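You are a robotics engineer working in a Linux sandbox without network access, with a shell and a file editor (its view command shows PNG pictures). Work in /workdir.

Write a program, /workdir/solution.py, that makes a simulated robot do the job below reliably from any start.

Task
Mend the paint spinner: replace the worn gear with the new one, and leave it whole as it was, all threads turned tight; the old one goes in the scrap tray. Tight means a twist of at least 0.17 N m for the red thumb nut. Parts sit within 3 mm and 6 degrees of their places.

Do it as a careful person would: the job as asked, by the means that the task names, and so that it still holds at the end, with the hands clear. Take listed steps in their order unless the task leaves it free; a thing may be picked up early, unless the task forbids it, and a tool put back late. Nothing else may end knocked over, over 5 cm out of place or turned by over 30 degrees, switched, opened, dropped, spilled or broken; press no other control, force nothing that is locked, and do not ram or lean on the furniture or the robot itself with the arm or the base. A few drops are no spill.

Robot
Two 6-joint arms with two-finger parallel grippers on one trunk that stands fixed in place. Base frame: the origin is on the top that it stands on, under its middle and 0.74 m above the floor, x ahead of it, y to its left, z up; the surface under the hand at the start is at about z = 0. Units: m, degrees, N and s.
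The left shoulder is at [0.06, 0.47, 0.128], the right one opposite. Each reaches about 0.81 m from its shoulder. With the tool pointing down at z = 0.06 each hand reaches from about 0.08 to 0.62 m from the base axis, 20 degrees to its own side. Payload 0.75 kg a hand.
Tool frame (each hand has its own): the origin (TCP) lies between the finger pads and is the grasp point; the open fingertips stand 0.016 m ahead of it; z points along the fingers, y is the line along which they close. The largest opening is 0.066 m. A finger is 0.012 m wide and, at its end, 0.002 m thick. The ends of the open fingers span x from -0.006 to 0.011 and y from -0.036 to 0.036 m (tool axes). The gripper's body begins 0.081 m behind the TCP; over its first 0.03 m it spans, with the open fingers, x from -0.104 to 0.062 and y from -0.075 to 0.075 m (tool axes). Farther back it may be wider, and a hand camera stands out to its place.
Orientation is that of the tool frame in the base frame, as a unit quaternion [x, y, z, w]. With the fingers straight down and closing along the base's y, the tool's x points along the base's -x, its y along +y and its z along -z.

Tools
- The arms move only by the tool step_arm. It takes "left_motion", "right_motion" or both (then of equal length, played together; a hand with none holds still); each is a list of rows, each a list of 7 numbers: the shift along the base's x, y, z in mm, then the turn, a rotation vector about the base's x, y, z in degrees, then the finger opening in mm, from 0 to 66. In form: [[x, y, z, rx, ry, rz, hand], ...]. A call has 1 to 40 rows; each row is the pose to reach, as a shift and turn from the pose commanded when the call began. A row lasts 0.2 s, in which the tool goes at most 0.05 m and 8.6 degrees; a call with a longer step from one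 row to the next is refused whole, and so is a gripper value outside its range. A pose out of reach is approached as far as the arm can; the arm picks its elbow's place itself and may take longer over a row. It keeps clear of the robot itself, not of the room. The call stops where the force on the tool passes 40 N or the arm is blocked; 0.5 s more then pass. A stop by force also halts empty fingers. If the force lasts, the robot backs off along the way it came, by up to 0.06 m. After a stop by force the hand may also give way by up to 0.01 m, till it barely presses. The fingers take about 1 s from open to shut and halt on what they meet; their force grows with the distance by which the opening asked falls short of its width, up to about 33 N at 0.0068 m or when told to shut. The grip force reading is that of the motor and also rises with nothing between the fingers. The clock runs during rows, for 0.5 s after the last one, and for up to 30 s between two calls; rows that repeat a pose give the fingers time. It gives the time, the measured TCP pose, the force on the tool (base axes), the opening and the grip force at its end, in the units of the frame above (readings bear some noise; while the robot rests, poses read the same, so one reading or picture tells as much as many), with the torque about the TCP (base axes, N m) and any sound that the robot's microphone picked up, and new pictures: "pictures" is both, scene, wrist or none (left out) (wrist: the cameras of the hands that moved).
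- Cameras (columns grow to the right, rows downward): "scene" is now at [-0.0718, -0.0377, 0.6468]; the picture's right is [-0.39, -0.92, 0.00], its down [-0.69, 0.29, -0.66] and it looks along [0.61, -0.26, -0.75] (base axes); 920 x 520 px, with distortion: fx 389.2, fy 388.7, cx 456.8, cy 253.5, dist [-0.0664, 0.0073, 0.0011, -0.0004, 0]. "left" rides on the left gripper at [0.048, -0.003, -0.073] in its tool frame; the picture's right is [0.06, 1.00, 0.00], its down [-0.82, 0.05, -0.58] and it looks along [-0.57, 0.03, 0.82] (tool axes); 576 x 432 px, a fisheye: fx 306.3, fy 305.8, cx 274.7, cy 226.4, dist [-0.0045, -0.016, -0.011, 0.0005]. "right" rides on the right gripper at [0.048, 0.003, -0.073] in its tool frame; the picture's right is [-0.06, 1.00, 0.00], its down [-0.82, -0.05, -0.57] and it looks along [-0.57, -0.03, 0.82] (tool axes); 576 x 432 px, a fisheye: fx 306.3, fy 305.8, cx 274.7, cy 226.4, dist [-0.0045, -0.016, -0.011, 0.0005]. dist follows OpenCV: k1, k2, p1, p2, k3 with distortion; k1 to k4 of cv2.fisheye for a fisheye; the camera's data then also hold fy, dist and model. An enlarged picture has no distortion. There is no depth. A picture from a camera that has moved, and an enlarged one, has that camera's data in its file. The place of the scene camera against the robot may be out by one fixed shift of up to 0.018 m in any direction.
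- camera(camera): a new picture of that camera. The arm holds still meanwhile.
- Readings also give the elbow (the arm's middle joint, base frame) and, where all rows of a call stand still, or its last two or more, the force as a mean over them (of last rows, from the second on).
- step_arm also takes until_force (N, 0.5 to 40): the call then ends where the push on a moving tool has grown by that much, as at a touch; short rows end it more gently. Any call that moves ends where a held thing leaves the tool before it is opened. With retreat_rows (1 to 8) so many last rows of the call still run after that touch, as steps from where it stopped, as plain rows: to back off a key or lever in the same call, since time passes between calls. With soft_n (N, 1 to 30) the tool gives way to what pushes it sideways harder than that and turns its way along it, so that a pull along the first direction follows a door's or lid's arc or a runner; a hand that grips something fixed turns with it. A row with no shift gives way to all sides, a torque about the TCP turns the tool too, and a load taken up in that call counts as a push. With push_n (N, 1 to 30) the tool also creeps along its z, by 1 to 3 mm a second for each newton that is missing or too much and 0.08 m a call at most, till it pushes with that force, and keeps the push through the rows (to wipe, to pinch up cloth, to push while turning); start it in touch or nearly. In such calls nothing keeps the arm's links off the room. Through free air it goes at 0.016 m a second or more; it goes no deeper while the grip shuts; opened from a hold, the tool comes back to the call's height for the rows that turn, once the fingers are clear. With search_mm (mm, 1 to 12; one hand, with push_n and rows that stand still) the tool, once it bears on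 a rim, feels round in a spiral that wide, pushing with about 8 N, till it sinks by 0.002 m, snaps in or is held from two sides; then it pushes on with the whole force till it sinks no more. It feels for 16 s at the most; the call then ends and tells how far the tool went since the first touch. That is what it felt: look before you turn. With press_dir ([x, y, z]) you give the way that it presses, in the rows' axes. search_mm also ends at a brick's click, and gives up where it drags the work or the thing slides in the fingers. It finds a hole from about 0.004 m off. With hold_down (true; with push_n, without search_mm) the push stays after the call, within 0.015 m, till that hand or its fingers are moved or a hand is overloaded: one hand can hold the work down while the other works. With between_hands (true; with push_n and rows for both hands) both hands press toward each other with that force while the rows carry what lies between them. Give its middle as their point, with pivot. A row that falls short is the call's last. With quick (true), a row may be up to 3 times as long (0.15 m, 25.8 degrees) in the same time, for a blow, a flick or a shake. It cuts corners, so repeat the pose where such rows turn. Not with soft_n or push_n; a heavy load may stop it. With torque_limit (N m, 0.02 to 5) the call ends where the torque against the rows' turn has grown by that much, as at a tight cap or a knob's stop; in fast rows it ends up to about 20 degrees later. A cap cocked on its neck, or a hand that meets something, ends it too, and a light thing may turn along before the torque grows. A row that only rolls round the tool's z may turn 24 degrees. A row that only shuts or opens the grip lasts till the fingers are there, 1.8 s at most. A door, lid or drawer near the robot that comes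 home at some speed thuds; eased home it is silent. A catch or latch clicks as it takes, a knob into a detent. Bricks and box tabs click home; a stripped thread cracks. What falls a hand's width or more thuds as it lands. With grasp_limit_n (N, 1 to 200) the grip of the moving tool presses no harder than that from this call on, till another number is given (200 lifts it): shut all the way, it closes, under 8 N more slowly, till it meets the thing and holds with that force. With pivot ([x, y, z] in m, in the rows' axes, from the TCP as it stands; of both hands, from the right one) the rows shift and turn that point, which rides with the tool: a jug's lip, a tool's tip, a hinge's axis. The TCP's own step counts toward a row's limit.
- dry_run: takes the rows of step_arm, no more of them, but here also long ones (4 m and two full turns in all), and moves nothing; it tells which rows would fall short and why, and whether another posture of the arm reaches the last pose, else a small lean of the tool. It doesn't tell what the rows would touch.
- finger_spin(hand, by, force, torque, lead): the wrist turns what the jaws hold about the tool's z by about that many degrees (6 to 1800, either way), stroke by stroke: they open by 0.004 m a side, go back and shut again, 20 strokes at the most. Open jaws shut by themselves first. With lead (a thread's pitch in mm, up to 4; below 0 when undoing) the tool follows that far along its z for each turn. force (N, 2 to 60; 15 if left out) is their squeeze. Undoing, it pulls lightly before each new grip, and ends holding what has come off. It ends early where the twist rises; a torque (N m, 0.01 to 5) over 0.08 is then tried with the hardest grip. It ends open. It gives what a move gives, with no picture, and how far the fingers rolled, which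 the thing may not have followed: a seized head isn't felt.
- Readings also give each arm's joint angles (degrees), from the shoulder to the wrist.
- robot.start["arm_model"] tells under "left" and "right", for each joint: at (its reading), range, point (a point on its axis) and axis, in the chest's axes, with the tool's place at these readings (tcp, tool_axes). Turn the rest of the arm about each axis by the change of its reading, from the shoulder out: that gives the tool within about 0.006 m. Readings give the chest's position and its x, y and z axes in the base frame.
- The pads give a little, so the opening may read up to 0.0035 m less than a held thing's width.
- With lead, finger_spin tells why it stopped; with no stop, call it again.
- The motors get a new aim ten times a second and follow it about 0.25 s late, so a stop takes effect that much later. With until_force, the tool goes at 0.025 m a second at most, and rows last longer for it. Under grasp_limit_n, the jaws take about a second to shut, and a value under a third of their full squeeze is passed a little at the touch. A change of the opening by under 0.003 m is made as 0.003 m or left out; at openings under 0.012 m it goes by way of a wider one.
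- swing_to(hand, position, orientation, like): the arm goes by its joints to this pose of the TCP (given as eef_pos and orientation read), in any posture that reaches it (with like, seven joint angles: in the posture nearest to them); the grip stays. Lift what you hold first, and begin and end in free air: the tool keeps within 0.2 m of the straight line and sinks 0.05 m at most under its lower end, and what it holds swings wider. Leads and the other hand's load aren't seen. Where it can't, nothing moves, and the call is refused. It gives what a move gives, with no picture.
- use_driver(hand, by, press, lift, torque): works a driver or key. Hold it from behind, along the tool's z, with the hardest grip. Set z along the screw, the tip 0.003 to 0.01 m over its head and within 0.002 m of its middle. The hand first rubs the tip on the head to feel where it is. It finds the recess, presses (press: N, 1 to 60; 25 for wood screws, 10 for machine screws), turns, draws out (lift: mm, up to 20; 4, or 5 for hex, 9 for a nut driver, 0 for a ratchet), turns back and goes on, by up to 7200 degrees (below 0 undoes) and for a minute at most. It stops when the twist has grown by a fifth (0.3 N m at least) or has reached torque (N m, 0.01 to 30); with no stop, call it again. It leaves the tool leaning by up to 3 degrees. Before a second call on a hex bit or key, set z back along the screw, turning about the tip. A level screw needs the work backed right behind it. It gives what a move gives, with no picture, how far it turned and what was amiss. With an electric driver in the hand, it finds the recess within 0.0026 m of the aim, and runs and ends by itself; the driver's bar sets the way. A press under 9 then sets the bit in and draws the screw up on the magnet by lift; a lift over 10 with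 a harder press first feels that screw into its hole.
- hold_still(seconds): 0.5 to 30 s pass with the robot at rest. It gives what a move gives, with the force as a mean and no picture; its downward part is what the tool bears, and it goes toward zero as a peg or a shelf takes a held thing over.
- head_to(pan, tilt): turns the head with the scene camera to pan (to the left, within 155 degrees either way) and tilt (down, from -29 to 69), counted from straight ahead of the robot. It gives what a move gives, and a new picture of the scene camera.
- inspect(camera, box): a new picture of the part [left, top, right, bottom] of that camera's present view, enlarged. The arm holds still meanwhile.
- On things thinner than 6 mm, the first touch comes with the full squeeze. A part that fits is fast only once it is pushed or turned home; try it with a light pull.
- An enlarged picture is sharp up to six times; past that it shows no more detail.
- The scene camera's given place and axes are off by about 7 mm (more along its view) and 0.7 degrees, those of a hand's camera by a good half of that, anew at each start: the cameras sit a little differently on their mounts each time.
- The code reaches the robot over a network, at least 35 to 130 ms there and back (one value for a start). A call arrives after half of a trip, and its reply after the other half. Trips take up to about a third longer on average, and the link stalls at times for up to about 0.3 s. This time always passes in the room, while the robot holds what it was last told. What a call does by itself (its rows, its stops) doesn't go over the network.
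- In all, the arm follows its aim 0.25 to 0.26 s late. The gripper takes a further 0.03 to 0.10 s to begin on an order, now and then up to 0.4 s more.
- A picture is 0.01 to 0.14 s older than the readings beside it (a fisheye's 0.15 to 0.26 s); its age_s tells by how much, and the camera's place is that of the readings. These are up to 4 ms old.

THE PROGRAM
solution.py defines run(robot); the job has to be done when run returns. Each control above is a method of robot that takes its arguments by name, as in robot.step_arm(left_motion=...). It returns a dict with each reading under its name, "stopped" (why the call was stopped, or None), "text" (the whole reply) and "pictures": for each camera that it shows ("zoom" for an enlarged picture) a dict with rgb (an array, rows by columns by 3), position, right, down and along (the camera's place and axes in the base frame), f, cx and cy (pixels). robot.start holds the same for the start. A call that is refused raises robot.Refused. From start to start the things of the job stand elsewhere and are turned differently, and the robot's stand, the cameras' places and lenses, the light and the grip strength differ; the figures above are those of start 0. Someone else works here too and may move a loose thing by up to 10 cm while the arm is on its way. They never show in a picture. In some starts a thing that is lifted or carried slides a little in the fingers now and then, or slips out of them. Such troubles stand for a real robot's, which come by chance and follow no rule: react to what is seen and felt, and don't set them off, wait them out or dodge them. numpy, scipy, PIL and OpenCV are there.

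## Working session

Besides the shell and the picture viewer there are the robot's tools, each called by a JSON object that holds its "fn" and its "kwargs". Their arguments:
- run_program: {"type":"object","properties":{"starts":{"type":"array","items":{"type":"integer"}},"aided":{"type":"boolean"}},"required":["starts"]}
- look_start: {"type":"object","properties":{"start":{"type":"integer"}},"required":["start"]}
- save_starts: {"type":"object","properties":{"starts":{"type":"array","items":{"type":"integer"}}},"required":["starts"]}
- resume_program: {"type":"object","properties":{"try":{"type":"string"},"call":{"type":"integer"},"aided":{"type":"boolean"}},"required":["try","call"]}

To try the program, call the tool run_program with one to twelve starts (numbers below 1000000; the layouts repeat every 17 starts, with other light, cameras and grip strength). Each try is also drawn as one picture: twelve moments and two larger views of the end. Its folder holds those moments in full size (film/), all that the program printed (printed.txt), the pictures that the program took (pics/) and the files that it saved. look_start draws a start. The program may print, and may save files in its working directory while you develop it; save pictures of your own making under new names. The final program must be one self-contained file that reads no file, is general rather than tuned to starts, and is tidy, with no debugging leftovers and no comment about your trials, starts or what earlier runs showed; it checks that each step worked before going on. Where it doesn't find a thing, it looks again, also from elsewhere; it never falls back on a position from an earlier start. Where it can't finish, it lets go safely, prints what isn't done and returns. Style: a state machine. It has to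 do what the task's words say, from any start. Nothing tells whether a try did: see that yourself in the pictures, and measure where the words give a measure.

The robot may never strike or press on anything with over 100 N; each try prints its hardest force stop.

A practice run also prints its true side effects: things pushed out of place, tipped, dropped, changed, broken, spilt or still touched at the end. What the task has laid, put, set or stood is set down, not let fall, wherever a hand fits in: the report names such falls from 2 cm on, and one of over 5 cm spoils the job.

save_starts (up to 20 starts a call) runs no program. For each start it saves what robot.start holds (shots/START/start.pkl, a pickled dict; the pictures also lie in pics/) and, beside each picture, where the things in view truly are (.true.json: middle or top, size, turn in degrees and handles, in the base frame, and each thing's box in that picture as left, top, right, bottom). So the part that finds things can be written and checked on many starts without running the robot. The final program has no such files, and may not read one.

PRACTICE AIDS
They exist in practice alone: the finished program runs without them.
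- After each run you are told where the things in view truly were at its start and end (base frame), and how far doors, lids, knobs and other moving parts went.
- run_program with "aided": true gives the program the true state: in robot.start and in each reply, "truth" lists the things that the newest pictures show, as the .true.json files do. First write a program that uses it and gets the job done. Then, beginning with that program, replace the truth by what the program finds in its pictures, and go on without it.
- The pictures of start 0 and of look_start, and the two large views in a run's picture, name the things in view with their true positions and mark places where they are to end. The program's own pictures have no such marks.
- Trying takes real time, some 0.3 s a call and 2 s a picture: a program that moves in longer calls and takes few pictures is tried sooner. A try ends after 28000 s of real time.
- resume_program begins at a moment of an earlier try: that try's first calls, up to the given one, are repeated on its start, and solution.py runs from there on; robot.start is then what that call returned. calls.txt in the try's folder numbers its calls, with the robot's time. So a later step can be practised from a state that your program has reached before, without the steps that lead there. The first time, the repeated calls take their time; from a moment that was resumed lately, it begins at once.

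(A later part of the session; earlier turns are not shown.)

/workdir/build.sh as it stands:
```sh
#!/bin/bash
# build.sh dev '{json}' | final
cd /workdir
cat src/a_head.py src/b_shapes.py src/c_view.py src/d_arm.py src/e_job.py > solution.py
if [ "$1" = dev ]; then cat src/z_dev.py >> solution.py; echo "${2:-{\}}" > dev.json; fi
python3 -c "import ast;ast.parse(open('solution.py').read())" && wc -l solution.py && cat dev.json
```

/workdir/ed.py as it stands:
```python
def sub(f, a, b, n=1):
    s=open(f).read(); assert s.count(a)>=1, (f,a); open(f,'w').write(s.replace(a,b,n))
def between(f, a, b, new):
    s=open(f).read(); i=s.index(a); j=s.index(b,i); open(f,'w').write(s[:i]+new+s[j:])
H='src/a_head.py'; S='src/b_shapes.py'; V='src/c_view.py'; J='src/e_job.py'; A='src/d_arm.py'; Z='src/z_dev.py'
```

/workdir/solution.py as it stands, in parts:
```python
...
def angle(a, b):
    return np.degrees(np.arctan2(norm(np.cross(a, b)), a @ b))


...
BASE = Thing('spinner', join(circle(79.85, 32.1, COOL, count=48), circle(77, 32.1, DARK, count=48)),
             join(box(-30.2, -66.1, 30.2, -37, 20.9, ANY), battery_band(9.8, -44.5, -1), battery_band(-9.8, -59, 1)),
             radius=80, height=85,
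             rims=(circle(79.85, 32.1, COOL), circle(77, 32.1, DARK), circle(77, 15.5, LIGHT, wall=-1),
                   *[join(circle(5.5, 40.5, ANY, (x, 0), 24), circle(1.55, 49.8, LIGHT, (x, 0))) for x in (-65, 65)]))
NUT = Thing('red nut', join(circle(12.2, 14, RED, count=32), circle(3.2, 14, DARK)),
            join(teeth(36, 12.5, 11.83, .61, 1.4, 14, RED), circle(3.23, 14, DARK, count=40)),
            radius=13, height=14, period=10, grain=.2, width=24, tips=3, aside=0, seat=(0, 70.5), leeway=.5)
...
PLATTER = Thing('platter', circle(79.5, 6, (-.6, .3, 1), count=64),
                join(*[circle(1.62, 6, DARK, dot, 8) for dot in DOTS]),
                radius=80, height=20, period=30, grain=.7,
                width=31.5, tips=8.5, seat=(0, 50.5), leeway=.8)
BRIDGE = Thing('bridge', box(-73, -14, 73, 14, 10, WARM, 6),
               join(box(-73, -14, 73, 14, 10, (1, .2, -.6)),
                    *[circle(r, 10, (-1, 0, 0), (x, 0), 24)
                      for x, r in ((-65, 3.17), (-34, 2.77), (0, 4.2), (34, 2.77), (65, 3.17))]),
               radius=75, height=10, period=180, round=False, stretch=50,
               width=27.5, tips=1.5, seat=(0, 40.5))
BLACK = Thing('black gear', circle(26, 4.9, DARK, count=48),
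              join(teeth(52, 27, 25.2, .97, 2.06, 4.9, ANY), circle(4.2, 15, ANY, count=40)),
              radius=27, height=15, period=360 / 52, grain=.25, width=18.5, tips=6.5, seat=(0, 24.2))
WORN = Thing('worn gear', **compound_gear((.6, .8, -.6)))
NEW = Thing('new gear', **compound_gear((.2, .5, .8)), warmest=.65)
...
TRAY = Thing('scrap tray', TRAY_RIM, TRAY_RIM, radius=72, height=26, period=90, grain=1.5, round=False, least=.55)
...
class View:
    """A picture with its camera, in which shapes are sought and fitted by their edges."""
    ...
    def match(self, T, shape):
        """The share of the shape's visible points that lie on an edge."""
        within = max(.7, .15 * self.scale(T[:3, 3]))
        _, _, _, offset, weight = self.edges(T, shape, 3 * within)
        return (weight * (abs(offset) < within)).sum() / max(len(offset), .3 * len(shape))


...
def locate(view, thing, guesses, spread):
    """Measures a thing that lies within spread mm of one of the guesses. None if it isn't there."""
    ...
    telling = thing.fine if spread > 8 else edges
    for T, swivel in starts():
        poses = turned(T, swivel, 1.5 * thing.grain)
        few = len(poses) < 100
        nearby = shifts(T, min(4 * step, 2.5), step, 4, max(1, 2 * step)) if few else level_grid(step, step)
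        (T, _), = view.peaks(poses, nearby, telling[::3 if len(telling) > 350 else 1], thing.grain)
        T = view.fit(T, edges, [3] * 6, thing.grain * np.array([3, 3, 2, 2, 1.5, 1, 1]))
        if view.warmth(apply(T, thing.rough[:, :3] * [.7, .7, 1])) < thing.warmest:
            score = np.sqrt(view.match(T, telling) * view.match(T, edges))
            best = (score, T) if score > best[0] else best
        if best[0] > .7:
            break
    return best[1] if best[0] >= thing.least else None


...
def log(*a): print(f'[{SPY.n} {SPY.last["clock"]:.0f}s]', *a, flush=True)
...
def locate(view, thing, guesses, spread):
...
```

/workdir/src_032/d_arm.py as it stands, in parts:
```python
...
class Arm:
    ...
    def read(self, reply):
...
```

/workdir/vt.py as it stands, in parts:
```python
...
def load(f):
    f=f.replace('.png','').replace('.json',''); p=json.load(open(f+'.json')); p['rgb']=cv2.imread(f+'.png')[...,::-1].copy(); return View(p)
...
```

```bash
cd /workdir && echo == 91; grep -B12 -A8 -m1 -E '^FIT' runs/035_start91/printed.txt | cut -c1-170; echo == 92; grep -B24 -A10 -m1 -E '^UNSCREW' runs/035_start92/printed.txt | cut -c1-170
```

```text
== 91
[346 531s]     settle [282.2 -10.8 121.4] e [ 0.71  0.1   2.48  0.07 -0.15 -0.01] w 22.9 F [3.0, 2.3, -0.3]
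[347 531s]   see red nut m 0.92 [281.9  -9.3 100.1] tilt [-0.7 -1.1] yaw -57.9 d [-0.   0.1 -0.1] 0.2s
[347 531s]   hold [-1.5 -0.1 21.3] tilt [-0.7 -0.1] yaw 2.0
[348 531s]   see platter m 1.00 [280.1 -10.8  58. ] tilt [-0.1  0.1] yaw -58.1 d [-0.9 -0.8 -0.1] 0.1s
[349 534s]     settle [280.7 -11.  118.7] e [ 0.03  0.58 -0.19  0.29 -0.12 -0.03] w 22.9 F [4.7, 10.6, 1.7]
[350 534s]   see red nut m 0.93 [280.3  -9.5  97.4] tilt [-0.6 -0.9] yaw -58.1 d [ 0.   0.  -0.1] 0.3s
[350 534s]   hold [-1.5 -0.1 21.3] tilt [-0.7 -0. ] yaw 1.9
[351 534s]   see platter m 1.00 [280.2 -10.6  58.1] tilt [-0.1  0.1] yaw -58.1 d [0.2 0.2 0.1] 0.2s
[352 536s]     press [279.7 -12.8 110.7] e [-0.76 -0.79  6.66  0.29 -0.02 -0.1 ] w 22.9 F [-4.4, -7.8, 7.0]
[353 537s]     press [279.8 -12.6 110.7] e [-0.57 -0.41 10.66  0.49 -0.11 -0.21] w 22.8 F [-4.9, -13.1, 8.8]
[354 537s]   see red nut m 0.91 [279.1 -11.7  89.5] tilt [0.1 0.7] yaw -58.1 d [0.  0.  0.1] 0.2s
[354 537s]   hold [-1.5 -0.2 21.2] tilt [-0.6 -0.3] yaw 1.8
FIT: the red nut missed its pin
[354 537s] STATE RECOVER red nut real 2527
[355 540s]     move [280.7 -12.  136.8] e [ 0.34  0.19  2.34  0.08 -0.15 -0.12] w 22.8 F [0.3, 0.6, -0.3]
[356 541s] STATE FIT red nut real 2548
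[357 544s]     move [281.5  -9.9 134.4] e [ 0.34 -1.67 -0.11 -0.15  0.06 -0.22] w 22.8 F [-0.2, -0.2, -0.4]
[358 544s]   see platter m 1.00 [280.1 -10.7  58.1] tilt [-0.   0.1] yaw -58.1 d [-0.1 -0.1  0. ] 0.1s
[359 548s]     move [281.  -12.5 134.2] e [ 0.34 -1.25 -0.22 -0.15  0.01 -0.28] w 22.8 F [-2.9, -5.9, -3.3]
[360 548s]   see red nut m 0.90 [280.4 -11.4 113. ] tilt [-0.2  0.1] yaw -58.2 d [ 0.   0.1 -0. ] 0.3s
[360 548s]   hold [-1.6 -0.2 21.3] tilt [-0.6 -0.5] yaw 1.5
== 92
[32 53s]     press [331.   23.7  82.7] e [22.65 -7.45  1.2   0.34 -0.95 -2.42] w 30.6 F [15.3, 15.7, -0.2]
[33 53s]   see platter m 0.92 [330.8  23.2  55.8] tilt [-0.2  0. ] yaw -16.3 d [ 0.2  0.4 -0.3] 0.1s
[34 55s]     press [297.3  11.   82.5] e [16.38 -4.02  1.02  0.65 -0.69 -1.6 ] w 30.6 F [12.5, 16.5, -1.1]
[35 55s]   see platter m 0.92 [297.2  10.6  55.6] tilt [-0. -0.] yaw -10.4 d [ 0.1  0.  -0. ] 0.1s
[36 57s]     press [264.7  -4.7  82.3] e [16.86 -4.69  0.82  0.26 -0.59 -1.72] w 30.6 F [11.9, 11.9, 0.3]
[37 57s]   see platter m 0.92 [264.6  -5.2  55.4] tilt [0.1 0.1] yaw -11.2 d [0.  0.1 0. ] 0.1s
[39 59s]     grip [263.9  -5.1  82.4] e [-0.81 -0.4   0.1  -0.06  0.12 -0.15] w 52.6 F [-0.1, -0.3, -0.5] q7 4.6 tw -0.02
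[40 61s]     move [264.5  -3.9 131.9] e [-0.15  0.79 -0.06  0.1  -0.06 -0.13] w 52.6 F [0.9, 3.1, 0.7]
[41 63s]     move [266.5  -2.9 131.2] e [ 0.88 -0.09 -0.81 -0.18 -0.04 -0.15] w 52.6 F [1.3, 1.1, 1.0]
[42 63s]   see platter m 0.79 [264.2  -4.7  55.5] tilt [-0.2  0.2] yaw -11.2 d [-0.4  0.5  0.1] 0.1s
[42 63s] STATE UNSCREW red nut real 297
[43 64s]     move [265.4  -1.5 132.9] e [ 0.44  0.71  0.87  0.08 -0.11 -0.21] w 52.6 F [-1.9, -4.5, -0.5]
[44 64s]   see platter m 0.78 [264.2  -4.3  55.4] tilt [0.1 0.1] yaw -11.3 d [ 0.1  0.5 -0.1] 0.1s
[45 64s]   see red nut m 0.94 [264.2  -4.5  76.2] tilt [0.  0.2] yaw -8.0 d [-0.1 -0.2  0.8] 0.2s
[47 72s]     move [263.8  -4.1 131.3] e [-0.4   0.14 -0.72 -0.02 -0.08  0.07] w 46.8 F [2.0, 4.3, 0.8]
[48 75s]     settle [265.6  -4.2 111.4] e [ 1.12 -0.5  -0.81 -0.33  0.13  0.02] w 46.8 F [-0.5, -1.7, -1.4]
[49 75s]   see red nut m 0.90 [264.6  -4.4  76.1] tilt [-0.1  0.1] yaw -8.0 d [ 0.4  0.1 -0.1] 0.2s
[50 79s]     settle [265.   -3.4 110.5] e [ 0.13  0.16 -1.67 -0.12 -0.1  -0.04] w 46.8 F [1.8, 3.8, -0.7]
[51 79s]   see red nut m 0.90 [264.6  -4.6  76. ] tilt [-0.2  0.1] yaw -8.0 d [ 0.  -0.3 -0.1] 0.3s
[52 80s]     press [265.   -4.   96.1] e [ 0.45  0.26  0.1   0.18 -0.08 -0.01] w 46.8 F [0.8, 2.1, 2.5]
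[53 81s]     press [264.7  -4.4  92.6] e [ 0.17 -0.08 -2.33 -0.19  0.04 -0.02] w 46.8 F [-1.5, -5.2, 0.4]
[55 82s]   see platter m 0.97 [264.6  -4.8  55.6] tilt [0.  0.1] yaw -11.3 d [ 0.4 -0.5  0.2] 0.1s
[56 82s]   see red nut m 0.88 [264.7  -4.7  75.9] tilt [0.  0.1] yaw -8.0 d [ 0.1 -0.  -0.1] 0.3s
[57 84s]     grip [264.6  -4.8  91.2] e [-0.09 -0.4  -1.4  -0.   -0.01  0.06] w 31.0 F [2.0, 4.2, -0.1] q7 159.9 tw 0.08
UNSCREW: the fingers have not got the red nut
[57 84s] STATE RECOVER red nut real 375
[59 86s]     grip [264.   -3.6  92. ] e [-0.6   1.18  0.84  0.4  -0.09  0.07] w 53.3 F [1.4, 4.1, 0.6] q7 159.9 tw 0.01
[60 88s]     move [262.8  -6.2 136.3] e [-1.83 -1.41  4.31  0.26 -0.04  0.01] w 53.3 F [-4.3, -6.4, -3.2]
[61 89s] STATE UNSCREW red nut real 401
[63 96s]     move [264.1  -2.  131.2] e [-1.55  0.37 -0.78 -0.2   0.25  0.09] w 53.3 F [-0.9, -0.9, -2.1]
[64 96s]   see platter m 0.78 [264.1  -4.3  55.7] tilt [-0.2  0.1] yaw -11.3 d [-0.5  0.5  0.1] 0.1s
[65 96s]   see red nut m 0.95 [264.1  -4.6  76.2] tilt [-0.2  0.3] yaw -8.1 d [ 0.1 -0.3  0.5] 0.2s
[67 104s]     move [263.7  -4.6 132.8] e [-0.26 -0.4   0.81 -0.08 -0.16  0.17] w 45.7 F [-0.9, -4.4, -2.0]
[68 107s]     settle [265.3  -3.2 110.6] e [ 0.91  0.5  -1.68 -0.07 -0.11  0.17] w 45.7 F [4.1, 11.3, 0.8]
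[69 107s]   see red nut m 0.89 [264.7  -4.6  75.9] tilt [-0.1  0.1] yaw -8.0 d [ 0.6  0.  -0.4] 0.2s
```

```bash
cd /workdir && grep -B8 -A22 -E '^PICK: the black' runs/035_start85/printed.txt | cut -c1-150; echo; grep -A16 -E '^\[291 ' runs/035_start94/printed.txt | cut -c1-150
```

```text
[242 371s] STATE PICK black gear real 1624
[243 373s]     move [299.  -75.3 135.4] e [-1.41 -0.81  1.35 -0.03 -0.06 -0.23] w 35.8 F [-3.6, -5.3, -1.3]
[244 373s]   see spinner m 0.73 [300.4 -77.    7. ] tilt [-0.2  0. ] yaw -96.9 d [ 0.1 -0.4 -0.2] 0.1s
[245 378s]     move [ 302.3 -428.3  133.4] e [ 0.38  1.02 -0.66 -0.04  0.25 -0.11] w 35.8 F [1.2, 0.3, -0.5]
[246 378s]   see black gear m 0.83 [ 299.7 -429.6    8.6] tilt [ 0.1 -0.2] yaw -90.0 d [ 0.  -0.  -0.2] 0.3s
[247 379s]     move [ 302.7 -428.6  134.1] e [ 0.28  1.04  0.02 -0.1   0.38  0.  ] w 40.6 F [0.9, 1.6, 0.5]
[248 383s]     settle [ 307.4 -428.4   46.2] e [-0.12  0.03  0.42 -0.01  0.08 -0.2 ] w 40.6 F [-0.2, -1.1, -0.1]
[249 383s]   see black gear m 0.14 [ 300.2 -420.2   12.5] tilt [ 0.3 -0.1] yaw -92.1 d [0.5 9.4 3.9] 1.3s
PICK: the black gear is not where it should be
[249 383s] STATE RECOVER black gear real 1681
[251 387s]     grip [ 307.7 -428.3   46.3] e [ 0.3   0.1   0.1   0.01 -0.11 -0.  ] w 62.7 F [3.4, -0.5, -0.4] q7 -0.2 tw 0.02
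[252 389s]     move [ 307.9 -428.7  133.1] e [ 0.55 -0.37 -0.94 -0.19  0.21 -0.25] w 62.7 F [-0.5, -0.9, -1.9]
[253 390s] STATE RETRIEVE black gear real 1701
[254 391s]     move [ 302.2 -429.7  134.1] e [-0.23 -0.07  0.04  0.15 -0.07  0.23] w 62.7 F [-1.4, 0.4, -1.5]
[255 391s]   see black gear m 0.11 [ 295.5 -456.9   32.9] tilt [ 0.2 -0.4] yaw -91.2 d [ -4.3 -27.2  24.2] 2.1s
[256 398s]     move [298.4 -74.4 133.5] e [-1.85  0.14 -0.55 -0.21 -0.05  0.17] w 62.7 F [0.4, 1.6, -0.2]
[257 398s]   see black gear m 0.22 [272.  -76.1  46.3] tilt [-6.  10.1] yaw -98.1 d [-28.4   0.9  15.1] 4.6s
[258 407s]     move [ 288.8 -459.2  228.6] e [-1.13  0.87 -1.43  0.07  0.25  0.03] w 62.7 F [-1.8, 1.3, -1.9]
[260 410s]     move [ 365.1 -394.4  134.1] e [ 0.41  2.16  0.06  0.17 -0.33  0.27] w 62.7 F [0.1, 1.3, 0.0]
[261 410s]   see black gear m 0.91 [ 350.5 -391.3    8.3] tilt [ 0.1 -0.1] yaw -92.0 d [-11.7   5.8   1.2] 0.6s
[261 410s] STATE PICK black gear real 1783
[262 415s]     move [299.8 -75.2 133.5] e [-0.45 -0.67 -0.55 -0.28  0.03  0.16] w 62.7 F [-1.3, -1.4, -1.0]
[263 415s]   see spinner m 0.76 [300.  -77.    7.1] tilt [-0.1 -0. ] yaw -96.9 d [-0.4  0.   0.1] 0.1s
[264 419s]     move [ 353.5 -389.2  133.8] e [ 0.34  1.66 -0.26  0.04 -0.1   0.16] w 62.7 F [-0.4, 1.8, -0.6]
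[265 419s]   see black gear m 0.86 [ 350.7 -391.2    8.4] tilt [ 0.1 -0.2] yaw -92.1 d [0.2 0.1 0.1] 0.3s
[266 421s]     move [ 353.5 -389.2  133.8] e [ 0.16  1.67 -0.26 -0.01 -0.07  0.15] w 40.3 F [-0.1, 0.5, -0.3]
[267 425s]     settle [ 357.9 -389.    46.2] e [0.59 0.51 0.7  0.08 0.01 0.05] w 40.3 F [-1.4, -0.8, -1.3]
[268 425s]   see black gear m 0.88 [ 350.4 -391.8    8.6] tilt [ 0.2 -0. ] yaw -92.1 d [-0.4 -0.6  0.3] 0.3s
[269 428s]     settle [ 357.8 -391.    45.4] e [ 0.82 -0.91 -0.35 -0.15  0.    0.29] w 40.3 F [0.5, -0.6, -1.2]
[270 428s]   see black gear m 0.88 [ 350.6 -391.6    8.6] tilt [ 0.1 -0.2] yaw -92.1 d [ 0.3  0.3 -0.1] 0.4s
[271 430s]     press [ 353.9 -390.9   32.4] e [ 0.75  0.22  0.22  0.15 -0.07 -0.04] w 40.3 F [-2.6, -0.6, 2.6]

[291 466s]   see bridge m 0.69 [ 404.6 -189.9    9.1] tilt [-7.3  0.5] yaw -90.0 d [ 1.8  3.2 -6.5] 0.7s
[292 470s]     settle [ 406.7 -185.3   41.3] e [ 1.89 -0.03  0.35  0.05 -0.04 -0.13] w 49.7 F [3.1, 2.6, -0.5]
[293 473s]     settle [ 403.3 -185.5   40. ] e [-1.5  -0.23 -0.98 -0.16  0.44  0.18] w 49.7 F [-3.8, -3.6, -2.2]
[294 473s]   see bridge m 0.83 [ 404.3 -189.8    9.2] tilt [-3.9  0.1] yaw -89.8 d [-0.3  0.1  0.1] 0.3s
[295 476s]     settle [ 404.9 -186.1   39.2] e [-0.52 -0.81 -2.07 -0.5  -0.08  0.29] w 49.7 F [2.8, 2.1, -1.9]
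[296 476s]   see bridge m 0.85 [ 403.9 -189.9    9.3] tilt [-1.8  0.4] yaw -89.8 d [-0.4 -0.1  0.1] 0.3s
[297 480s]     settle [ 404.  -185.7   41.6] e [-1.76 -0.41  0.27  0.    0.    0.06] w 49.7 F [-3.1, -2.5, -0.8]
[298 483s]     settle [ 407.  -185.2   42.4] e [ 1.23  0.08  1.08  0.25 -0.23  0.06] w 49.7 F [6.5, 5.9, -1.0]
[299 483s]   see bridge m 0.80 [ 403.6 -190.2    9.3] tilt [-0.4  0.4] yaw -89.8 d [-0.4 -0.3 -0. ] 0.3s
[300 487s]     settle [ 405.2 -185.8   40.9] e [-0.59 -0.21 -0.41 -0.19  0.11 -0.07] w 49.7 F [-0.5, -1.1, -1.1]
[301 487s]   see bridge m 0.78 [ 403.4 -189.9    9. ] tilt [-0.2  0.4] yaw -89.7 d [-0.2  0.3 -0.3] 0.3s
[302 488s]     press [ 404.1 -186.    27.3] e [ 0.52  1.43 -0.21  0.33 -0.22 -0.21] w 49.7 F [-1.1, 0.3, 2.2]
[304 491s]     grip [ 403.6 -186.1   27.3] e [-0.49 -0.11 -0.02 -0.09  0.24 -0.  ] w 27.5 F [1.0, 1.0, 0.0] q7 -50.1 tw 0.03
[305 494s]     move [ 402.8 -186.8  135.6] e [-1.28 -0.79  0.02  0.12  0.16 -0.15] w 27.5 F [-3.2, -2.7, -2.5]
[306 494s]   see bridge m 0.83 [ 402.8 -190.3  117.4] tilt [-0. -0.] yaw -89.8 d [0.2 0.2 0.1] 0.3s
[306 494s]   hold [ 3.5  0.2 18.2] tilt [0.  0.5] yaw -0.3
[306 494s] STATE FIT bridge real 2245
```

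```bash
cd /workdir && cat > u2.py <<'EOF'
import re,glob,numpy as np
for f in sorted(glob.glob('runs/0[23]*/printed.txt')):
    L=open(f).read().split('\n')
    for i,l in enumerate(L):
        m=re.search(r'see (.*) m ([\d.]+) \[(.*?)\] tilt \[(.*?)\]',l)
        if m and float(m[2])>=.42 and np.hypot(*map(float,m[4].split()))>7.5 and 'hold' not in (L[i+1] if i+1<len(L) else ''):
            print(f.split('/')[1], l[:125])
EOF
python u2.py | tail -40
```

```text
029_start5 [211 315s]   see worn gear m 0.57 [ 374.1 -247.6   12.8] tilt [-7.6  0.7] yaw -130.2 d [-2.9  5.7  6.9] 1.9s
029_start5 [214 323s]   see worn gear m 0.76 [ 374.3 -248.5   11.9] tilt [-10.4   2.1] yaw -130.5 d [ 0.2 -0.9 -0.8] 0.3s
029_start5 [217 329s]   see worn gear m 0.74 [ 373.9 -248.8   11.9] tilt [-10.4   2.2] yaw -130.5 d [-0.3 -0.3  0. ] 0.3s
029_start7 [156 242s]   see platter m 1.00 [146.1 -76.6  21.2] tilt [-13.8 -10. ] yaw -98.1 d [-0.7  1.7 15.6] 1.4s
029_start7 [159 248s]   see platter m 1.00 [146.  -77.6  21.2] tilt [-13.9  -9.8] yaw -98.0 d [-0.1 -1.  -0. ] 0.1s
029_start7 [161 252s]   see platter m 1.00 [145.7 -77.6  21.1] tilt [-13.8  -9.9] yaw -98.1 d [-0.3  0.  -0. ] 0.1s
029_start7 [182 285s]   see platter m 1.00 [139.8 -85.8  19.5] tilt [-12.7  -9.4] yaw -97.3 d [-9.7 -4.  13.9] 0.4s
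029_start7 [185 291s]   see platter m 1.00 [139.9 -86.5  19.7] tilt [-12.7  -9.3] yaw -97.2 d [ 0.1 -0.6  0.2] 0.1s
029_start7 [205 325s]   see platter m 1.00 [143.4 -87.6  20.5] tilt [-15.   -5.8] yaw -95.5 d [-9.8 -4.4 14.9] 0.4s
029_start7 [208 331s]   see platter m 1.00 [142.9 -88.3  20.5] tilt [-14.9  -5.8] yaw -95.6 d [-0.5 -0.7  0. ] 0.1s
029_start7 [210 334s]   see platter m 1.00 [143.  -88.3  20.4] tilt [-15.   -5.7] yaw -95.5 d [ 0.1 -0.  -0.1] 0.1s
035_start94 [284 441s]   see bridge m 0.44 [ 406.7 -234.1   23.7] tilt [-16.7   0.1] yaw -89.9 d [-2.3 28.4 11.1] 6.5s
035_start94 [288 453s]   see bridge m 0.63 [ 402.8 -193.    15.6] tilt [-10.3   3.9] yaw -91.2 d [-3.9 41.  -8.1] 6.6s
```

```bash
cd /workdir && cat > e10.py <<'EOF'
from ed import *
sub(V, """            score = np.sqrt(view.match(T, telling) * view.match(T, edges))
""", """            slant = angle(T[:3, 2], guesses[0][:3, 2]) * (spread > 8)
            score = np.sqrt(view.match(T, telling) * view.match(T, edges)) - slant / 150
""")
EOF
PYTHONPATH=. python e10.py; ./build.sh final; cat > t11.py <<'EOF'
import sys,pickle,cv2,numpy as np,glob
from solution import *
TH={t.name:t for t in (BASE,NUT,PLATTER,BRIDGE,BLACK,WORN,NEW,TRAY)}
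for f in sys.argv[1:]:
    d,hid,name,guess,spread,guesses,T0=pickle.load(open(f,'rb'))
    v=View.__new__(View); v.__dict__.update(d); v.rgb=cv2.imread(f[:-3]+'png')[...,::-1].copy(); v.log=np.log(v.rgb.astype(np.float32)+25)
    v.hidden=np.unpackbits(hid)[:v.rgb.shape[0]*v.rgb.shape[1]].reshape(v.rgb.shape[:2])
    T=locate(v,TH[name],guesses,spread)
    print(f,spread,'old',None if T0 is None else T0[:3,3].round(1),'new',None if T is None else (T[:3,3].round(1),(T[:2,2]*57.3).round(1)))
EOF
python t11.py runs/035_start94/v0284*.pkl runs/035_start94/v0288*.pkl runs/029_start5/v0211*.pkl runs/029_start7/v0156*.pkl runs/030_start*/v0*worn*.pkl 2>&1 | head -24
```

```text
1320 solution.py
{}
runs/035_start94/v0284_bridge.pkl 30 old [ 406.7 -234.1   23.7] new None
runs/035_start94/v0288_bridge.pkl 30 old [ 402.8 -193.    15.6] new (array([ 403.6, -193. ,   15.3]), array([-15. ,   3.7]))
runs/029_start5/v0211_worn.pkl 30 old [ 374.1 -247.6   12.8] new (array([ 374.1, -247.6,   12.8]), array([-7.6,  0.7]))
runs/029_start7/v0156_platter.pkl 30 old [146.1 -76.6  21.2] new (array([146.1, -76.6,  21.2]), array([-13.8, -10. ]))
Traceback (most recent call last):
  File "/workdir/t11.py", line 5, in <module>
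    d,hid,name,guess,spread,guesses,T0=pickle.load(open(f,'rb'))
                                                   ~~~~^^^^^^^^
FileNotFoundError: [Errno 2] No such file or directory: 'runs/030_start*/v0*worn*.pkl'
```

```bash
cd /workdir && ./build.sh final && awk 'length>120' solution.py | wc -l && grep -nE "open\(|pickle|json|truth|import |print\(|start [0-9]|trial|debug" solution.py && python - <<'EOF'
import ast,re
s=open('/workdir/solution.py').read(); t=ast.parse(s)
names=[n.name for n in ast.walk(t) if isinstance(n,(ast.FunctionDef,ast.ClassDef))]
names+=[x.id for n in ast.walk(t) if isinstance(n,ast.Assign) for y in n.targets for x in ast.walk(y) if isinstance(x,ast.Name) and x.id.isupper()]
print('used once:',[n for n in set(names) if len(re.findall(r'\b'+n+r'\b',s))<2])
EOF
cp solution.py final_036.py; cp -r src src_036
```

```text
1320 solution.py
{}
0
5:from contextlib import suppress
6:from dataclasses import dataclass
7:from enum import Enum, auto
8:from itertools import product
10:import cv2
11:import numpy as np
12:from numpy.linalg import inv, norm
13:from scipy.optimize import least_squares
14:from scipy.spatial.transform import Rotation
711:                print(f'{state.name}: {setback}')
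883:                    print(f'The nut has taken a twist of {strain[-3:].mean():.2f} N m.')
901:        print('The spinner is mended.')
948:        print('Not done: ' + ', '.join(left or ['move the hand clear']) + '.')
used once: ['recover', 'retrieve', 'pick', 'give_up', 'draw_near', 'survey', 'put_back', 'unscrew', 'park', 'screw_on', 'leave']
```

{"fn": "run_program", "kwargs": {"starts": [95,96,97,98,99,100,101,102,103,104,105,106]}}

```text
start 95: the program ran to its end; ended at 751 s after 509 calls; force stops 0; side effects: none; picture: runs/036_start95/film.png
truly, at the start (base frame, m): paint spinner base middle [0.271, -0.068, 0.049], turned -88.0 degrees; new gear middle [0.429, -0.192, 0.019], turned -115.0 degrees; grey platter middle [0.271, -0.068, 0.068], turned -88.0 degrees; red thumb nut middle [0.271, -0.068, 0.085], turned -88.0 degrees; spinner scrap top [0.363, -0.376, 0.012], turned -87.0 degrees; scrap tray middle [0.363, -0.376, 0.021], turned -87.0 degrees; brown work board middle [0.328, -0.103, 0.004], turned -87.0 degrees; leaflet middle [0.623, -0.054, 0.133], turned -91.0 degrees
truly, at the end (base frame, m): paint spinner base middle [0.272, -0.069, 0.049], turned -89.0 degrees; new gear middle [0.272, -0.103, 0.036], turned -67.0 degrees; orange gear bridge middle [0.272, -0.069, 0.053], turned -89.0 degrees; grey platter middle [0.272, -0.069, 0.068], turned -60.0 degrees; red thumb nut middle [0.272, -0.069, 0.085], turned -132.0 degrees; worn gear middle [0.363, -0.377, 0.023], turned -174.0 degrees; spinner scrap top [0.363, -0.376, 0.012], turned -87.0 degrees; scrap tray middle [0.363, -0.376, 0.021], turned -87.0 degrees; brown work board middle [0.328, -0.103, 0.004], turned -87.0 degrees
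The nut has taken a twist of 0.28 N m.
The spinner is mended.

start 96: the program ran to its end; ended at 735 s after 533 calls; force stops 0; side effects: none; picture: runs/036_start96/film.png
truly, at the start (base frame, m): paint spinner base middle [0.361, 0.011, 0.049], turned -115.0 degrees; new gear middle [0.336, -0.131, 0.019], turned 173.0 degrees; grey platter middle [0.361, 0.011, 0.068], turned -115.0 degrees; red thumb nut middle [0.361, 0.011, 0.085], turned -115.0 degrees; spinner scrap top [0.304, -0.275, 0.012], turned 174.0 degrees; scrap tray middle [0.304, -0.275, 0.021], turned 174.0 degrees; brown work board middle [0.347, -0.029, 0.004], turned -91.0 degrees; leaflet middle [0.624, -0.05, 0.133], turned -92.0 degrees
truly, at the end (base frame, m): paint spinner base middle [0.353, 0.017, 0.049], turned -117.0 degrees; new gear middle [0.337, -0.014, 0.036], turned 135.0 degrees; orange gear bridge middle [0.353, 0.017, 0.053], turned -117.0 degrees; grey platter middle [0.353, 0.016, 0.068], turned -117.0 degrees; red thumb nut middle [0.353, 0.017, 0.085], turned 138.0 degrees; worn gear middle [0.304, -0.275, 0.023], turned -144.0 degrees; spinner scrap top [0.304, -0.274, 0.012], turned 174.0 degrees; scrap tray middle [0.304, -0.274, 0.021], turned 174.0 degrees; brown work board middle [0.347, -0.029, 0.004], turned -91.0 degrees
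The nut has taken a twist of 0.28 N m.
The spinner is mended.

start 97: the program ran to its end; ended at 721 s after 501 calls; force stops 0; side effects: none; picture: runs/036_start97/film.png
truly, at the start (base frame, m): paint spinner base middle [0.301, -0.03, 0.049], turned -61.0 degrees; new gear middle [0.338, -0.251, 0.019], turned -6.0 degrees; grey platter middle [0.301, -0.03, 0.068], turned -61.0 degrees; red thumb nut middle [0.301, -0.03, 0.085], turned -61.0 degrees; spinner scrap top [0.348, -0.362, 0.012], turned -89.0 degrees; brown work board middle [0.325, -0.087, 0.004], turned -89.0 degrees; scrap tray middle [0.348, -0.362, 0.021], turned -89.0 degrees; leaflet middle [0.606, -0.089, 0.133], turned -89.0 degrees
truly, at the end (base frame, m): paint spinner base middle [0.299, -0.031, 0.049], turned -60.0 degrees; new gear middle [0.316, -0.06, 0.036], turned 75.0 degrees; orange gear bridge middle [0.299, -0.031, 0.053], turned -60.0 degrees; grey platter middle [0.299, -0.031, 0.068], turned 0.0 degrees; red thumb nut middle [0.299, -0.031, 0.085], turned -110.0 degrees; worn gear middle [0.347, -0.362, 0.023], turned -162.0 degrees; spinner scrap top [0.348, -0.362, 0.012], turned -89.0 degrees; scrap tray middle [0.348, -0.362, 0.021], turned -89.0 degrees; brown work board middle [0.325, -0.087, 0.004], turned -89.0 degrees
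FIT: the red nut missed its pin
The nut has taken a twist of 0.26 N m.
The spinner is mended.

start 98: the program ran to its end; ended at 719 s after 522 calls; force stops 0; side effects: none; picture: runs/036_start98/film.png
truly, at the start (base frame, m): paint spinner base middle [0.378, -0.043, 0.049], turned -103.0 degrees; new gear middle [0.38, -0.246, 0.019], turned -66.0 degrees; grey platter middle [0.378, -0.043, 0.068], turned -103.0 degrees; red thumb nut middle [0.378, -0.043, 0.085], turned -103.0 degrees; spinner scrap top [0.356, -0.37, 0.012], turned -91.0 degrees; scrap tray middle [0.356, -0.37, 0.021], turned -91.0 degrees; brown work board middle [0.342, -0.095, 0.004], turned -91.0 degrees; leaflet middle [0.617, -0.047, 0.133], turned -90.0 degrees
truly, at the end (base frame, m): paint spinner base middle [0.375, -0.045, 0.049], turned -106.0 degrees; new gear middle [0.366, -0.078, 0.036], turned -37.0 degrees; orange gear bridge middle [0.375, -0.045, 0.053], turned -106.0 degrees; grey platter middle [0.374, -0.045, 0.068], turned -76.0 degrees; red thumb nut middle [0.375, -0.045, 0.085], turned 145.0 degrees; worn gear middle [0.356, -0.369, 0.023], turned -173.0 degrees; spinner scrap top [0.356, -0.37, 0.012], turned -91.0 degrees; scrap tray middle [0.356, -0.37, 0.021], turned -91.0 degrees; brown work board middle [0.342, -0.095, 0.004], turned -91.0 degrees
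FIT: the red nut missed its pin
The nut has taken a twist of 0.29 N m.
The spinner is mended.

start 99: the program ran to its end; ended at 823 s after 548 calls; force stops 0; side effects: none; picture: runs/036_start99/film.png
truly, at the start (base frame, m): paint spinner base middle [0.363, -0.027, 0.049], turned -69.0 degrees; new gear middle [0.356, -0.191, 0.019], turned 104.0 degrees; grey platter middle [0.363, -0.027, 0.068], turned -69.0 degrees; red thumb nut middle [0.363, -0.027, 0.085], turned -69.0 degrees; spinner scrap top [0.313, -0.328, 0.012], turned 4.0 degrees; brown work board middle [0.322, -0.083, 0.004], turned -87.0 degrees; scrap tray middle [0.313, -0.328, 0.021], turned 4.0 degrees; leaflet middle [0.617, -0.044, 0.133], turned -93.0 degrees
truly, at the end (base frame, m): paint spinner base middle [0.358, -0.026, 0.049], turned -80.0 degrees; new gear middle [0.364, -0.06, 0.036], turned 168.0 degrees; orange gear bridge middle [0.358, -0.027, 0.053], turned -80.0 degrees; grey platter middle [0.359, -0.026, 0.068], turned -50.0 degrees; red thumb nut middle [0.358, -0.026, 0.085], turned -132.0 degrees; worn gear middle [0.311, -0.328, 0.023], turned -154.0 degrees; spinner scrap top [0.313, -0.328, 0.012], turned 4.0 degrees; scrap tray middle [0.313, -0.328, 0.021], turned 4.0 degrees; brown work board middle [0.322, -0.083, 0.004], turned -87.0 degrees
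FIT: the red nut missed its pin
The nut has taken a twist of 0.28 N m.
The spinner is mended.

start 100: the program ran to its end; ended at 794 s after 529 calls; force stops 0; side effects: none; picture: runs/036_start100/film.png
truly, at the start (base frame, m): paint spinner base middle [0.305, -0.002, 0.049], turned -125.0 degrees; new gear middle [0.417, -0.163, 0.019], turned -171.0 degrees; grey platter middle [0.305, -0.002, 0.068], turned -125.0 degrees; red thumb nut middle [0.305, -0.002, 0.085], turned -125.0 degrees; spinner scrap top [0.347, -0.344, 0.012], turned -91.0 degrees; brown work board middle [0.331, -0.069, 0.004], turned -91.0 degrees; leaflet middle [0.62, -0.027, 0.133], turned -93.0 degrees; scrap tray middle [0.347, -0.344, 0.021], turned -91.0 degrees
truly, at the end (base frame, m): paint spinner base middle [0.305, -0.008, 0.049], turned -130.0 degrees; new gear middle [0.283, -0.034, 0.036], turned -156.0 degrees; orange gear bridge middle [0.305, -0.008, 0.053], turned -130.0 degrees; grey platter middle [0.305, -0.008, 0.068], turned -130.0 degrees; red thumb nut middle [0.305, -0.008, 0.085], turned 167.0 degrees; worn gear middle [0.349, -0.343, 0.023], turned -159.0 degrees; spinner scrap top [0.347, -0.344, 0.012], turned -91.0 degrees; scrap tray middle [0.347, -0.344, 0.021], turned -91.0 degrees
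PICK: the red nut is not where it should be
The nut has taken a twist of 0.29 N m.
The spinner is mended.

start 101: the program ran to its end; ended at 841 s after 543 calls; force stops 0; side effects: none; picture: runs/036_start101/film.png
truly, at the start (base frame, m): paint spinner base middle [0.381, 0.01, 0.049], turned -69.0 degrees; new gear middle [0.332, -0.159, 0.019], turned -79.0 degrees; grey platter middle [0.381, 0.01, 0.068], turned -69.0 degrees; red thumb nut middle [0.381, 0.01, 0.085], turned -69.0 degrees; spinner scrap top [0.353, -0.276, 0.012], turned 118.0 degrees; scrap tray middle [0.353, -0.276, 0.021], turned 118.0 degrees; brown work board middle [0.345, -0.035, 0.004], turned -91.0 degrees; leaflet middle [0.63, -0.052, 0.133], turned -89.0 degrees
truly, at the end (base frame, m): paint spinner base middle [0.378, 0.011, 0.049], turned -69.0 degrees; new gear middle [0.39, -0.021, 0.036], turned -21.0 degrees; orange gear bridge middle [0.378, 0.011, 0.053], turned -69.0 degrees; grey platter middle [0.378, 0.011, 0.068], turned -9.0 degrees; red thumb nut middle [0.378, 0.011, 0.085], turned -122.0 degrees; worn gear middle [0.351, -0.274, 0.023], turned -149.0 degrees; spinner scrap top [0.353, -0.276, 0.012], turned 118.0 degrees; scrap tray middle [0.353, -0.276, 0.021], turned 118.0 degrees; brown work board middle [0.345, -0.034, 0.004], turned -91.0 degrees
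PICK: the platter is not where it should be
The nut has taken a twist of 0.31 N m.
The spinner is mended.

start 102: the program ran to its end; ended at 717 s after 485 calls; force stops 0; side effects: none; picture: runs/036_start102/film.png
truly, at the start (base frame, m): paint spinner base middle [0.298, -0.077, 0.049], turned -97.0 degrees; new gear middle [0.44, -0.135, 0.019], turned -151.0 degrees; grey platter middle [0.298, -0.077, 0.068], turned -97.0 degrees; red thumb nut middle [0.298, -0.077, 0.085], turned -97.0 degrees; spinner scrap top [0.303, -0.295, 0.012], turned -70.0 degrees; brown work board middle [0.35, -0.132, 0.004], turned -90.0 degrees; scrap tray middle [0.303, -0.295, 0.021], turned -70.0 degrees; leaflet middle [0.627, -0.014, 0.133], turned -92.0 degrees
truly, at the end (base frame, m): paint spinner base middle [0.298, -0.077, 0.049], turned -97.0 degrees; new gear middle [0.294, -0.11, 0.036], turned -109.0 degrees; orange gear bridge middle [0.298, -0.077, 0.053], turned -97.0 degrees; grey platter middle [0.299, -0.077, 0.068], turned -66.0 degrees; red thumb nut middle [0.298, -0.077, 0.085], turned -132.0 degrees; worn gear middle [0.303, -0.295, 0.023], turned -148.0 degrees; spinner scrap top [0.304, -0.295, 0.012], turned -70.0 degrees; scrap tray middle [0.304, -0.295, 0.021], turned -70.0 degrees; brown work board middle [0.35, -0.132, 0.004], turned -90.0 degrees
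The nut has taken a twist of 0.32 N m.
The spinner is mended.

start 103: the program ran to its end; ended at 1602 s after 715 calls; force stops 0; side effects: none; picture: runs/036_start103/film.png
truly, at the start (base frame, m): paint spinner base middle [0.408, -0.03, 0.049], turned -80.0 degrees; new gear middle [0.396, -0.226, 0.019], turned -151.0 degrees; grey platter middle [0.408, -0.03, 0.068], turned -80.0 degrees; red thumb nut middle [0.408, -0.03, 0.085], turned -80.0 degrees; spinner scrap top [0.371, -0.323, 0.012], turned -90.0 degrees; scrap tray middle [0.371, -0.323, 0.021], turned -90.0 degrees; brown work board middle [0.353, -0.048, 0.004], turned -90.0 degrees; leaflet middle [0.629, -0.127, 0.133], turned -91.0 degrees
truly, at the end (base frame, m): paint spinner base middle [0.368, -0.084, 0.049], turned -80.0 degrees; new gear middle [0.373, -0.117, 0.036], turned -92.0 degrees; black gear middle [0.353, -0.566, 0.008], turned -92.0 degrees; orange gear bridge middle [0.235, -0.198, 0.013], turned -90.0 degrees; grey platter middle [0.095, -0.177, 0.01], turned -31.0 degrees; red thumb nut middle [0.235, -0.028, 0.015], turned -154.0 degrees; worn gear middle [0.372, -0.321, 0.023], turned -157.0 degrees; spinner scrap top [0.372, -0.323, 0.012], turned -90.0 degrees; scrap tray middle [0.372, -0.323, 0.021], turned -90.0 degrees; brown work board middle [0.353, -0.048, 0.004], turned -90.0 degrees
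PICK: the black gear is not where it should be
PICK: the hand does not come to rest on its mark
PICK: the hand does not come to rest on its mark
PICK: the hand does not come to rest on its mark
PICK: the hand does not come to rest on its mark
PICK: the hand does not come to rest on its mark
PICK: the hand does not come to rest on its mark
PICK: the hand does not come to rest on its mark
PICK: the hand does not come to rest on its mark
PICK: the hand does not come to rest on its mark
PICK: the hand does not come to rest on its mark
PICK: the hand does not come to rest on its mark
PICK: the hand does not come to rest on its mark
PICK: the hand does not come to rest on its mark
PICK: the hand does not come to rest on its mark
Not done: fit the black gear, fit the bridge, fit the platter, fit the red nut, tighten the nut, put the spinner back.

start 104: the program ran to its end; ended at 727 s after 530 calls; force stops 0; side effects: none; picture: runs/036_start104/film.png
truly, at the start (base frame, m): paint spinner base middle [0.308, -0.048, 0.049], turned -76.0 degrees; new gear middle [0.458, -0.071, 0.019], turned -5.0 degrees; orange gear bridge middle [0.308, -0.048, 0.053], turned -76.0 degrees; grey platter middle [0.308, -0.048, 0.068], turned -76.0 degrees; red thumb nut middle [0.308, -0.048, 0.085], turned -76.0 degrees; spinner scrap top [0.275, -0.3, 0.012], turned 49.0 degrees; brown work board middle [0.338, -0.069, 0.004], turned -90.0 degrees; scrap tray middle [0.275, -0.3, 0.021], turned 49.0 degrees; leaflet middle [0.622, -0.102, 0.133], turned -88.0 degrees
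truly, at the end (base frame, m): paint spinner base middle [0.307, -0.049, 0.049], turned -76.0 degrees; new gear middle [0.316, -0.082, 0.036], turned 50.0 degrees; orange gear bridge middle [0.307, -0.049, 0.053], turned -76.0 degrees; grey platter middle [0.307, -0.049, 0.068], turned -46.0 degrees; red thumb nut middle [0.307, -0.049, 0.085], turned 174.0 degrees; worn gear middle [0.276, -0.3, 0.023], turned -145.0 degrees; spinner scrap top [0.276, -0.3, 0.012], turned 49.0 degrees; scrap tray middle [0.276, -0.3, 0.021], turned 49.0 degrees
PARK: stopped in row 12 (right hand): the held thing left the tool; the commanded pose is now the measured one
PICK: the platter is not where it should be
The nut has taken a twist of 0.28 N m.
The spinner is mended.

start 105: the program ran to its end; ended at 772 s after 548 calls; force stops 0; side effects: none; picture: runs/036_start105/film.png
truly, at the start (base frame, m): paint spinner base middle [0.397, -0.027, 0.049], turned -92.0 degrees; new gear middle [0.4, -0.162, 0.019], turned -78.0 degrees; grey platter middle [0.397, -0.027, 0.068], turned -92.0 degrees; red thumb nut middle [0.397, -0.027, 0.085], turned -92.0 degrees; spinner scrap top [0.37, -0.279, 0.012], turned -88.0 degrees; brown work board middle [0.342, -0.005, 0.004], turned -88.0 degrees; scrap tray middle [0.37, -0.279, 0.021], turned -88.0 degrees; leaflet middle [0.621, -0.047, 0.133], turned -90.0 degrees
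truly, at the end (base frame, m): paint spinner base middle [0.392, -0.022, 0.049], turned -93.0 degrees; new gear middle [0.39, -0.056, 0.036], turned -26.0 degrees; orange gear bridge middle [0.392, -0.022, 0.053], turned -93.0 degrees; grey platter middle [0.392, -0.023, 0.068], turned -63.0 degrees; red thumb nut middle [0.392, -0.022, 0.085], turned -86.0 degrees; worn gear middle [0.37, -0.28, 0.023], turned -160.0 degrees; spinner scrap top [0.37, -0.279, 0.012], turned -88.0 degrees; scrap tray middle [0.37, -0.279, 0.021], turned -88.0 degrees; brown work board middle [0.342, -0.005, 0.004], turned -88.0 degrees
FIT: the red nut missed its pin
The nut has taken a twist of 0.32 N m.
The spinner is mended.

start 106: the program ran to its end; ended at 771 s after 521 calls; force stops 0; side effects: none; picture: runs/036_start106/film.png
truly, at the start (base frame, m): paint spinner base middle [0.334, -0.03, 0.049], turned -90.0 degrees; new gear middle [0.38, -0.195, 0.019], turned 74.0 degrees; grey platter middle [0.334, -0.03, 0.068], turned -90.0 degrees; red thumb nut middle [0.334, -0.03, 0.085], turned -90.0 degrees; spinner scrap top [0.344, -0.385, 0.012], turned -91.0 degrees; brown work board middle [0.331, -0.109, 0.004], turned -91.0 degrees; leaflet middle [0.608, 0.017, 0.133], turned -91.0 degrees; scrap tray middle [0.344, -0.385, 0.021], turned -91.0 degrees
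truly, at the end (base frame, m): paint spinner base middle [0.333, -0.037, 0.049], turned -91.0 degrees; new gear middle [0.332, -0.071, 0.036], turned 120.0 degrees; orange gear bridge middle [0.333, -0.036, 0.053], turned -91.0 degrees; grey platter middle [0.333, -0.036, 0.068], turned -61.0 degrees; red thumb nut middle [0.333, -0.037, 0.085], turned -171.0 degrees; worn gear middle [0.346, -0.383, 0.023], turned -166.0 degrees; spinner scrap top [0.345, -0.384, 0.012], turned -91.0 degrees; scrap tray middle [0.345, -0.384, 0.021], turned -91.0 degrees; brown work board middle [0.331, -0.109, 0.004], turned -91.0 degrees
PICK: the platter is not where it should be
The nut has taken a twist of 0.29 N m.
The spinner is mended.
```

View /workdir/runs/036_start103/film.png

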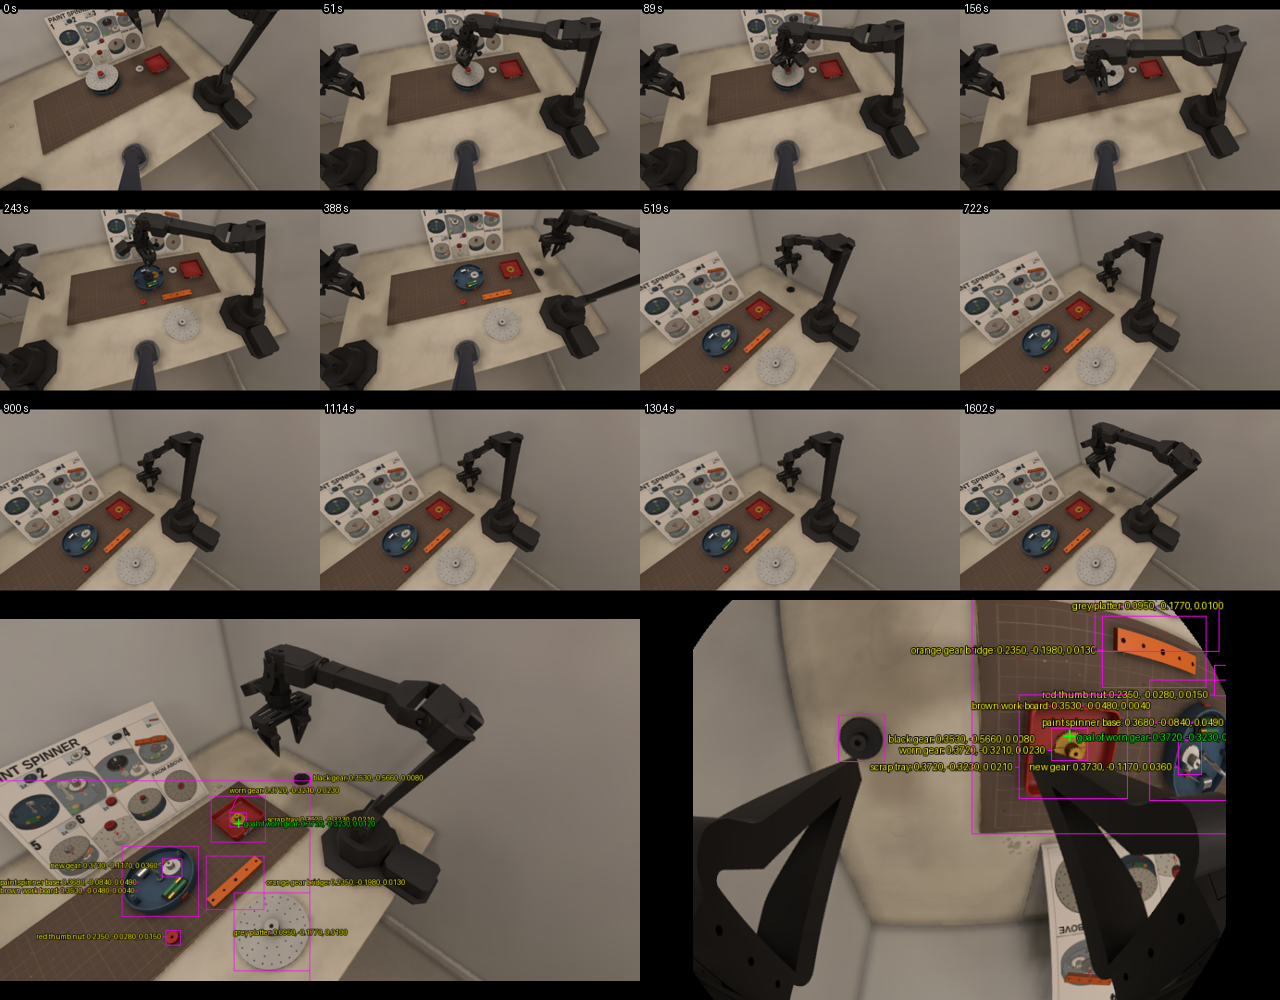

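```bash
cd /workdir && ls runs/036_start103 runs/036_start103/film; ls runs/036_start103/pics | tail -30 | tr '\n' ' '; sed -n 235,320p runs/036_start103/calls.txt | awk '{printf "%s:%s:%s ", $1,$2,$4}'
```

```text
runs/036_start103:
calls.txt
film
film.png
pics
printed.txt
solution.py

runs/036_start103/film:
00_0s.png
01_51s.png
02_89s.png
03_156s.png
04_243s.png
05_388s.png
06_519s.png
07_722s.png
08_900s.png
09_1114s.png
10_1304s.png
11_1602s.png
646_zoom.json 646_zoom.png 648_zoom.json 648_zoom.png 651_zoom.json 651_zoom.png 677_zoom.json 677_zoom.png 679_zoom.json 679_zoom.png 681_zoom.json 681_zoom.png 684_zoom.json 684_zoom.png 710_zoom.json 710_zoom.png 712_zoom.json 712_zoom.png 714_zoom.json 714_zoom.png 718_zoom.json 718_zoom.png 743_zoom.json 743_zoom.png 745_zoom.json 745_zoom.png 748_zoom.json 748_zoom.png 751_zoom.json 751_zoom.png 235:367.3:step_arm 236:367.3:inspect 237:367.7:inspect 238:371.4:step_arm 239:371.4:inspect 240:372.9:step_arm 241:374.1:step_arm 242:375.1:step_arm 243:375.9:step_arm 244:377.0:step_arm 245:379.2:step_arm 246:379.3:inspect 247:379.6:inspect 248:381.6:step_arm 249:381.6:inspect 250:386.2:step_arm 251:386.3:inspect 252:387.9:step_arm 253:391.7:step_arm 254:391.8:inspect 255:393.9:step_arm 256:395.0:step_arm 257:397.3:step_arm 258:398.1:swing_to 259:399.4:step_arm 260:399.5:inspect 261:406.1:step_arm 262:406.2:inspect 263:415.2:step_arm 264:416.8:head_to 265:419.1:step_arm 266:419.2:inspect 267:424.9:step_arm 268:424.9:inspect 269:431.6:step_arm 270:431.7:inspect 271:433.4:step_arm 272:437.2:step_arm 273:437.2:inspect 274:440.8:step_arm 275:443.9:step_arm 276:447.1:step_arm 277:450.3:step_arm 278:453.4:step_arm 279:456.6:step_arm 280:459.8:step_arm 281:463.0:step_arm 282:466.2:step_arm 283:469.4:step_arm 284:472.6:step_arm 285:475.7:step_arm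 286:478.9:step_arm 287:482.1:step_arm 288:485.3:step_arm 289:488.5:step_arm 290:491.6:step_arm 291:494.8:step_arm 292:498.1:step_arm 293:498.9:step_arm 294:500.1:step_arm 295:502.3:step_arm 296:503.1:swing_to 297:504.5:step_arm 298:504.6:inspect 299:509.9:step_arm 300:509.9:inspect 301:516.8:step_arm 302:516.9:inspect 303:518.6:step_arm 304:522.4:step_arm 305:522.5:inspect 306:526.1:step_arm 307:529.2:step_arm 308:532.5:step_arm 309:535.6:step_arm 310:538.8:step_arm 311:542.0:step_arm 312:545.2:step_arm 313:548.4:step_arm 314:551.6:step_arm 315:554.7:step_arm 316:557.9:step_arm 317:561.1:step_arm 318:564.3:step_arm 319:567.5:step_arm 320:570.7:step_arm 
```

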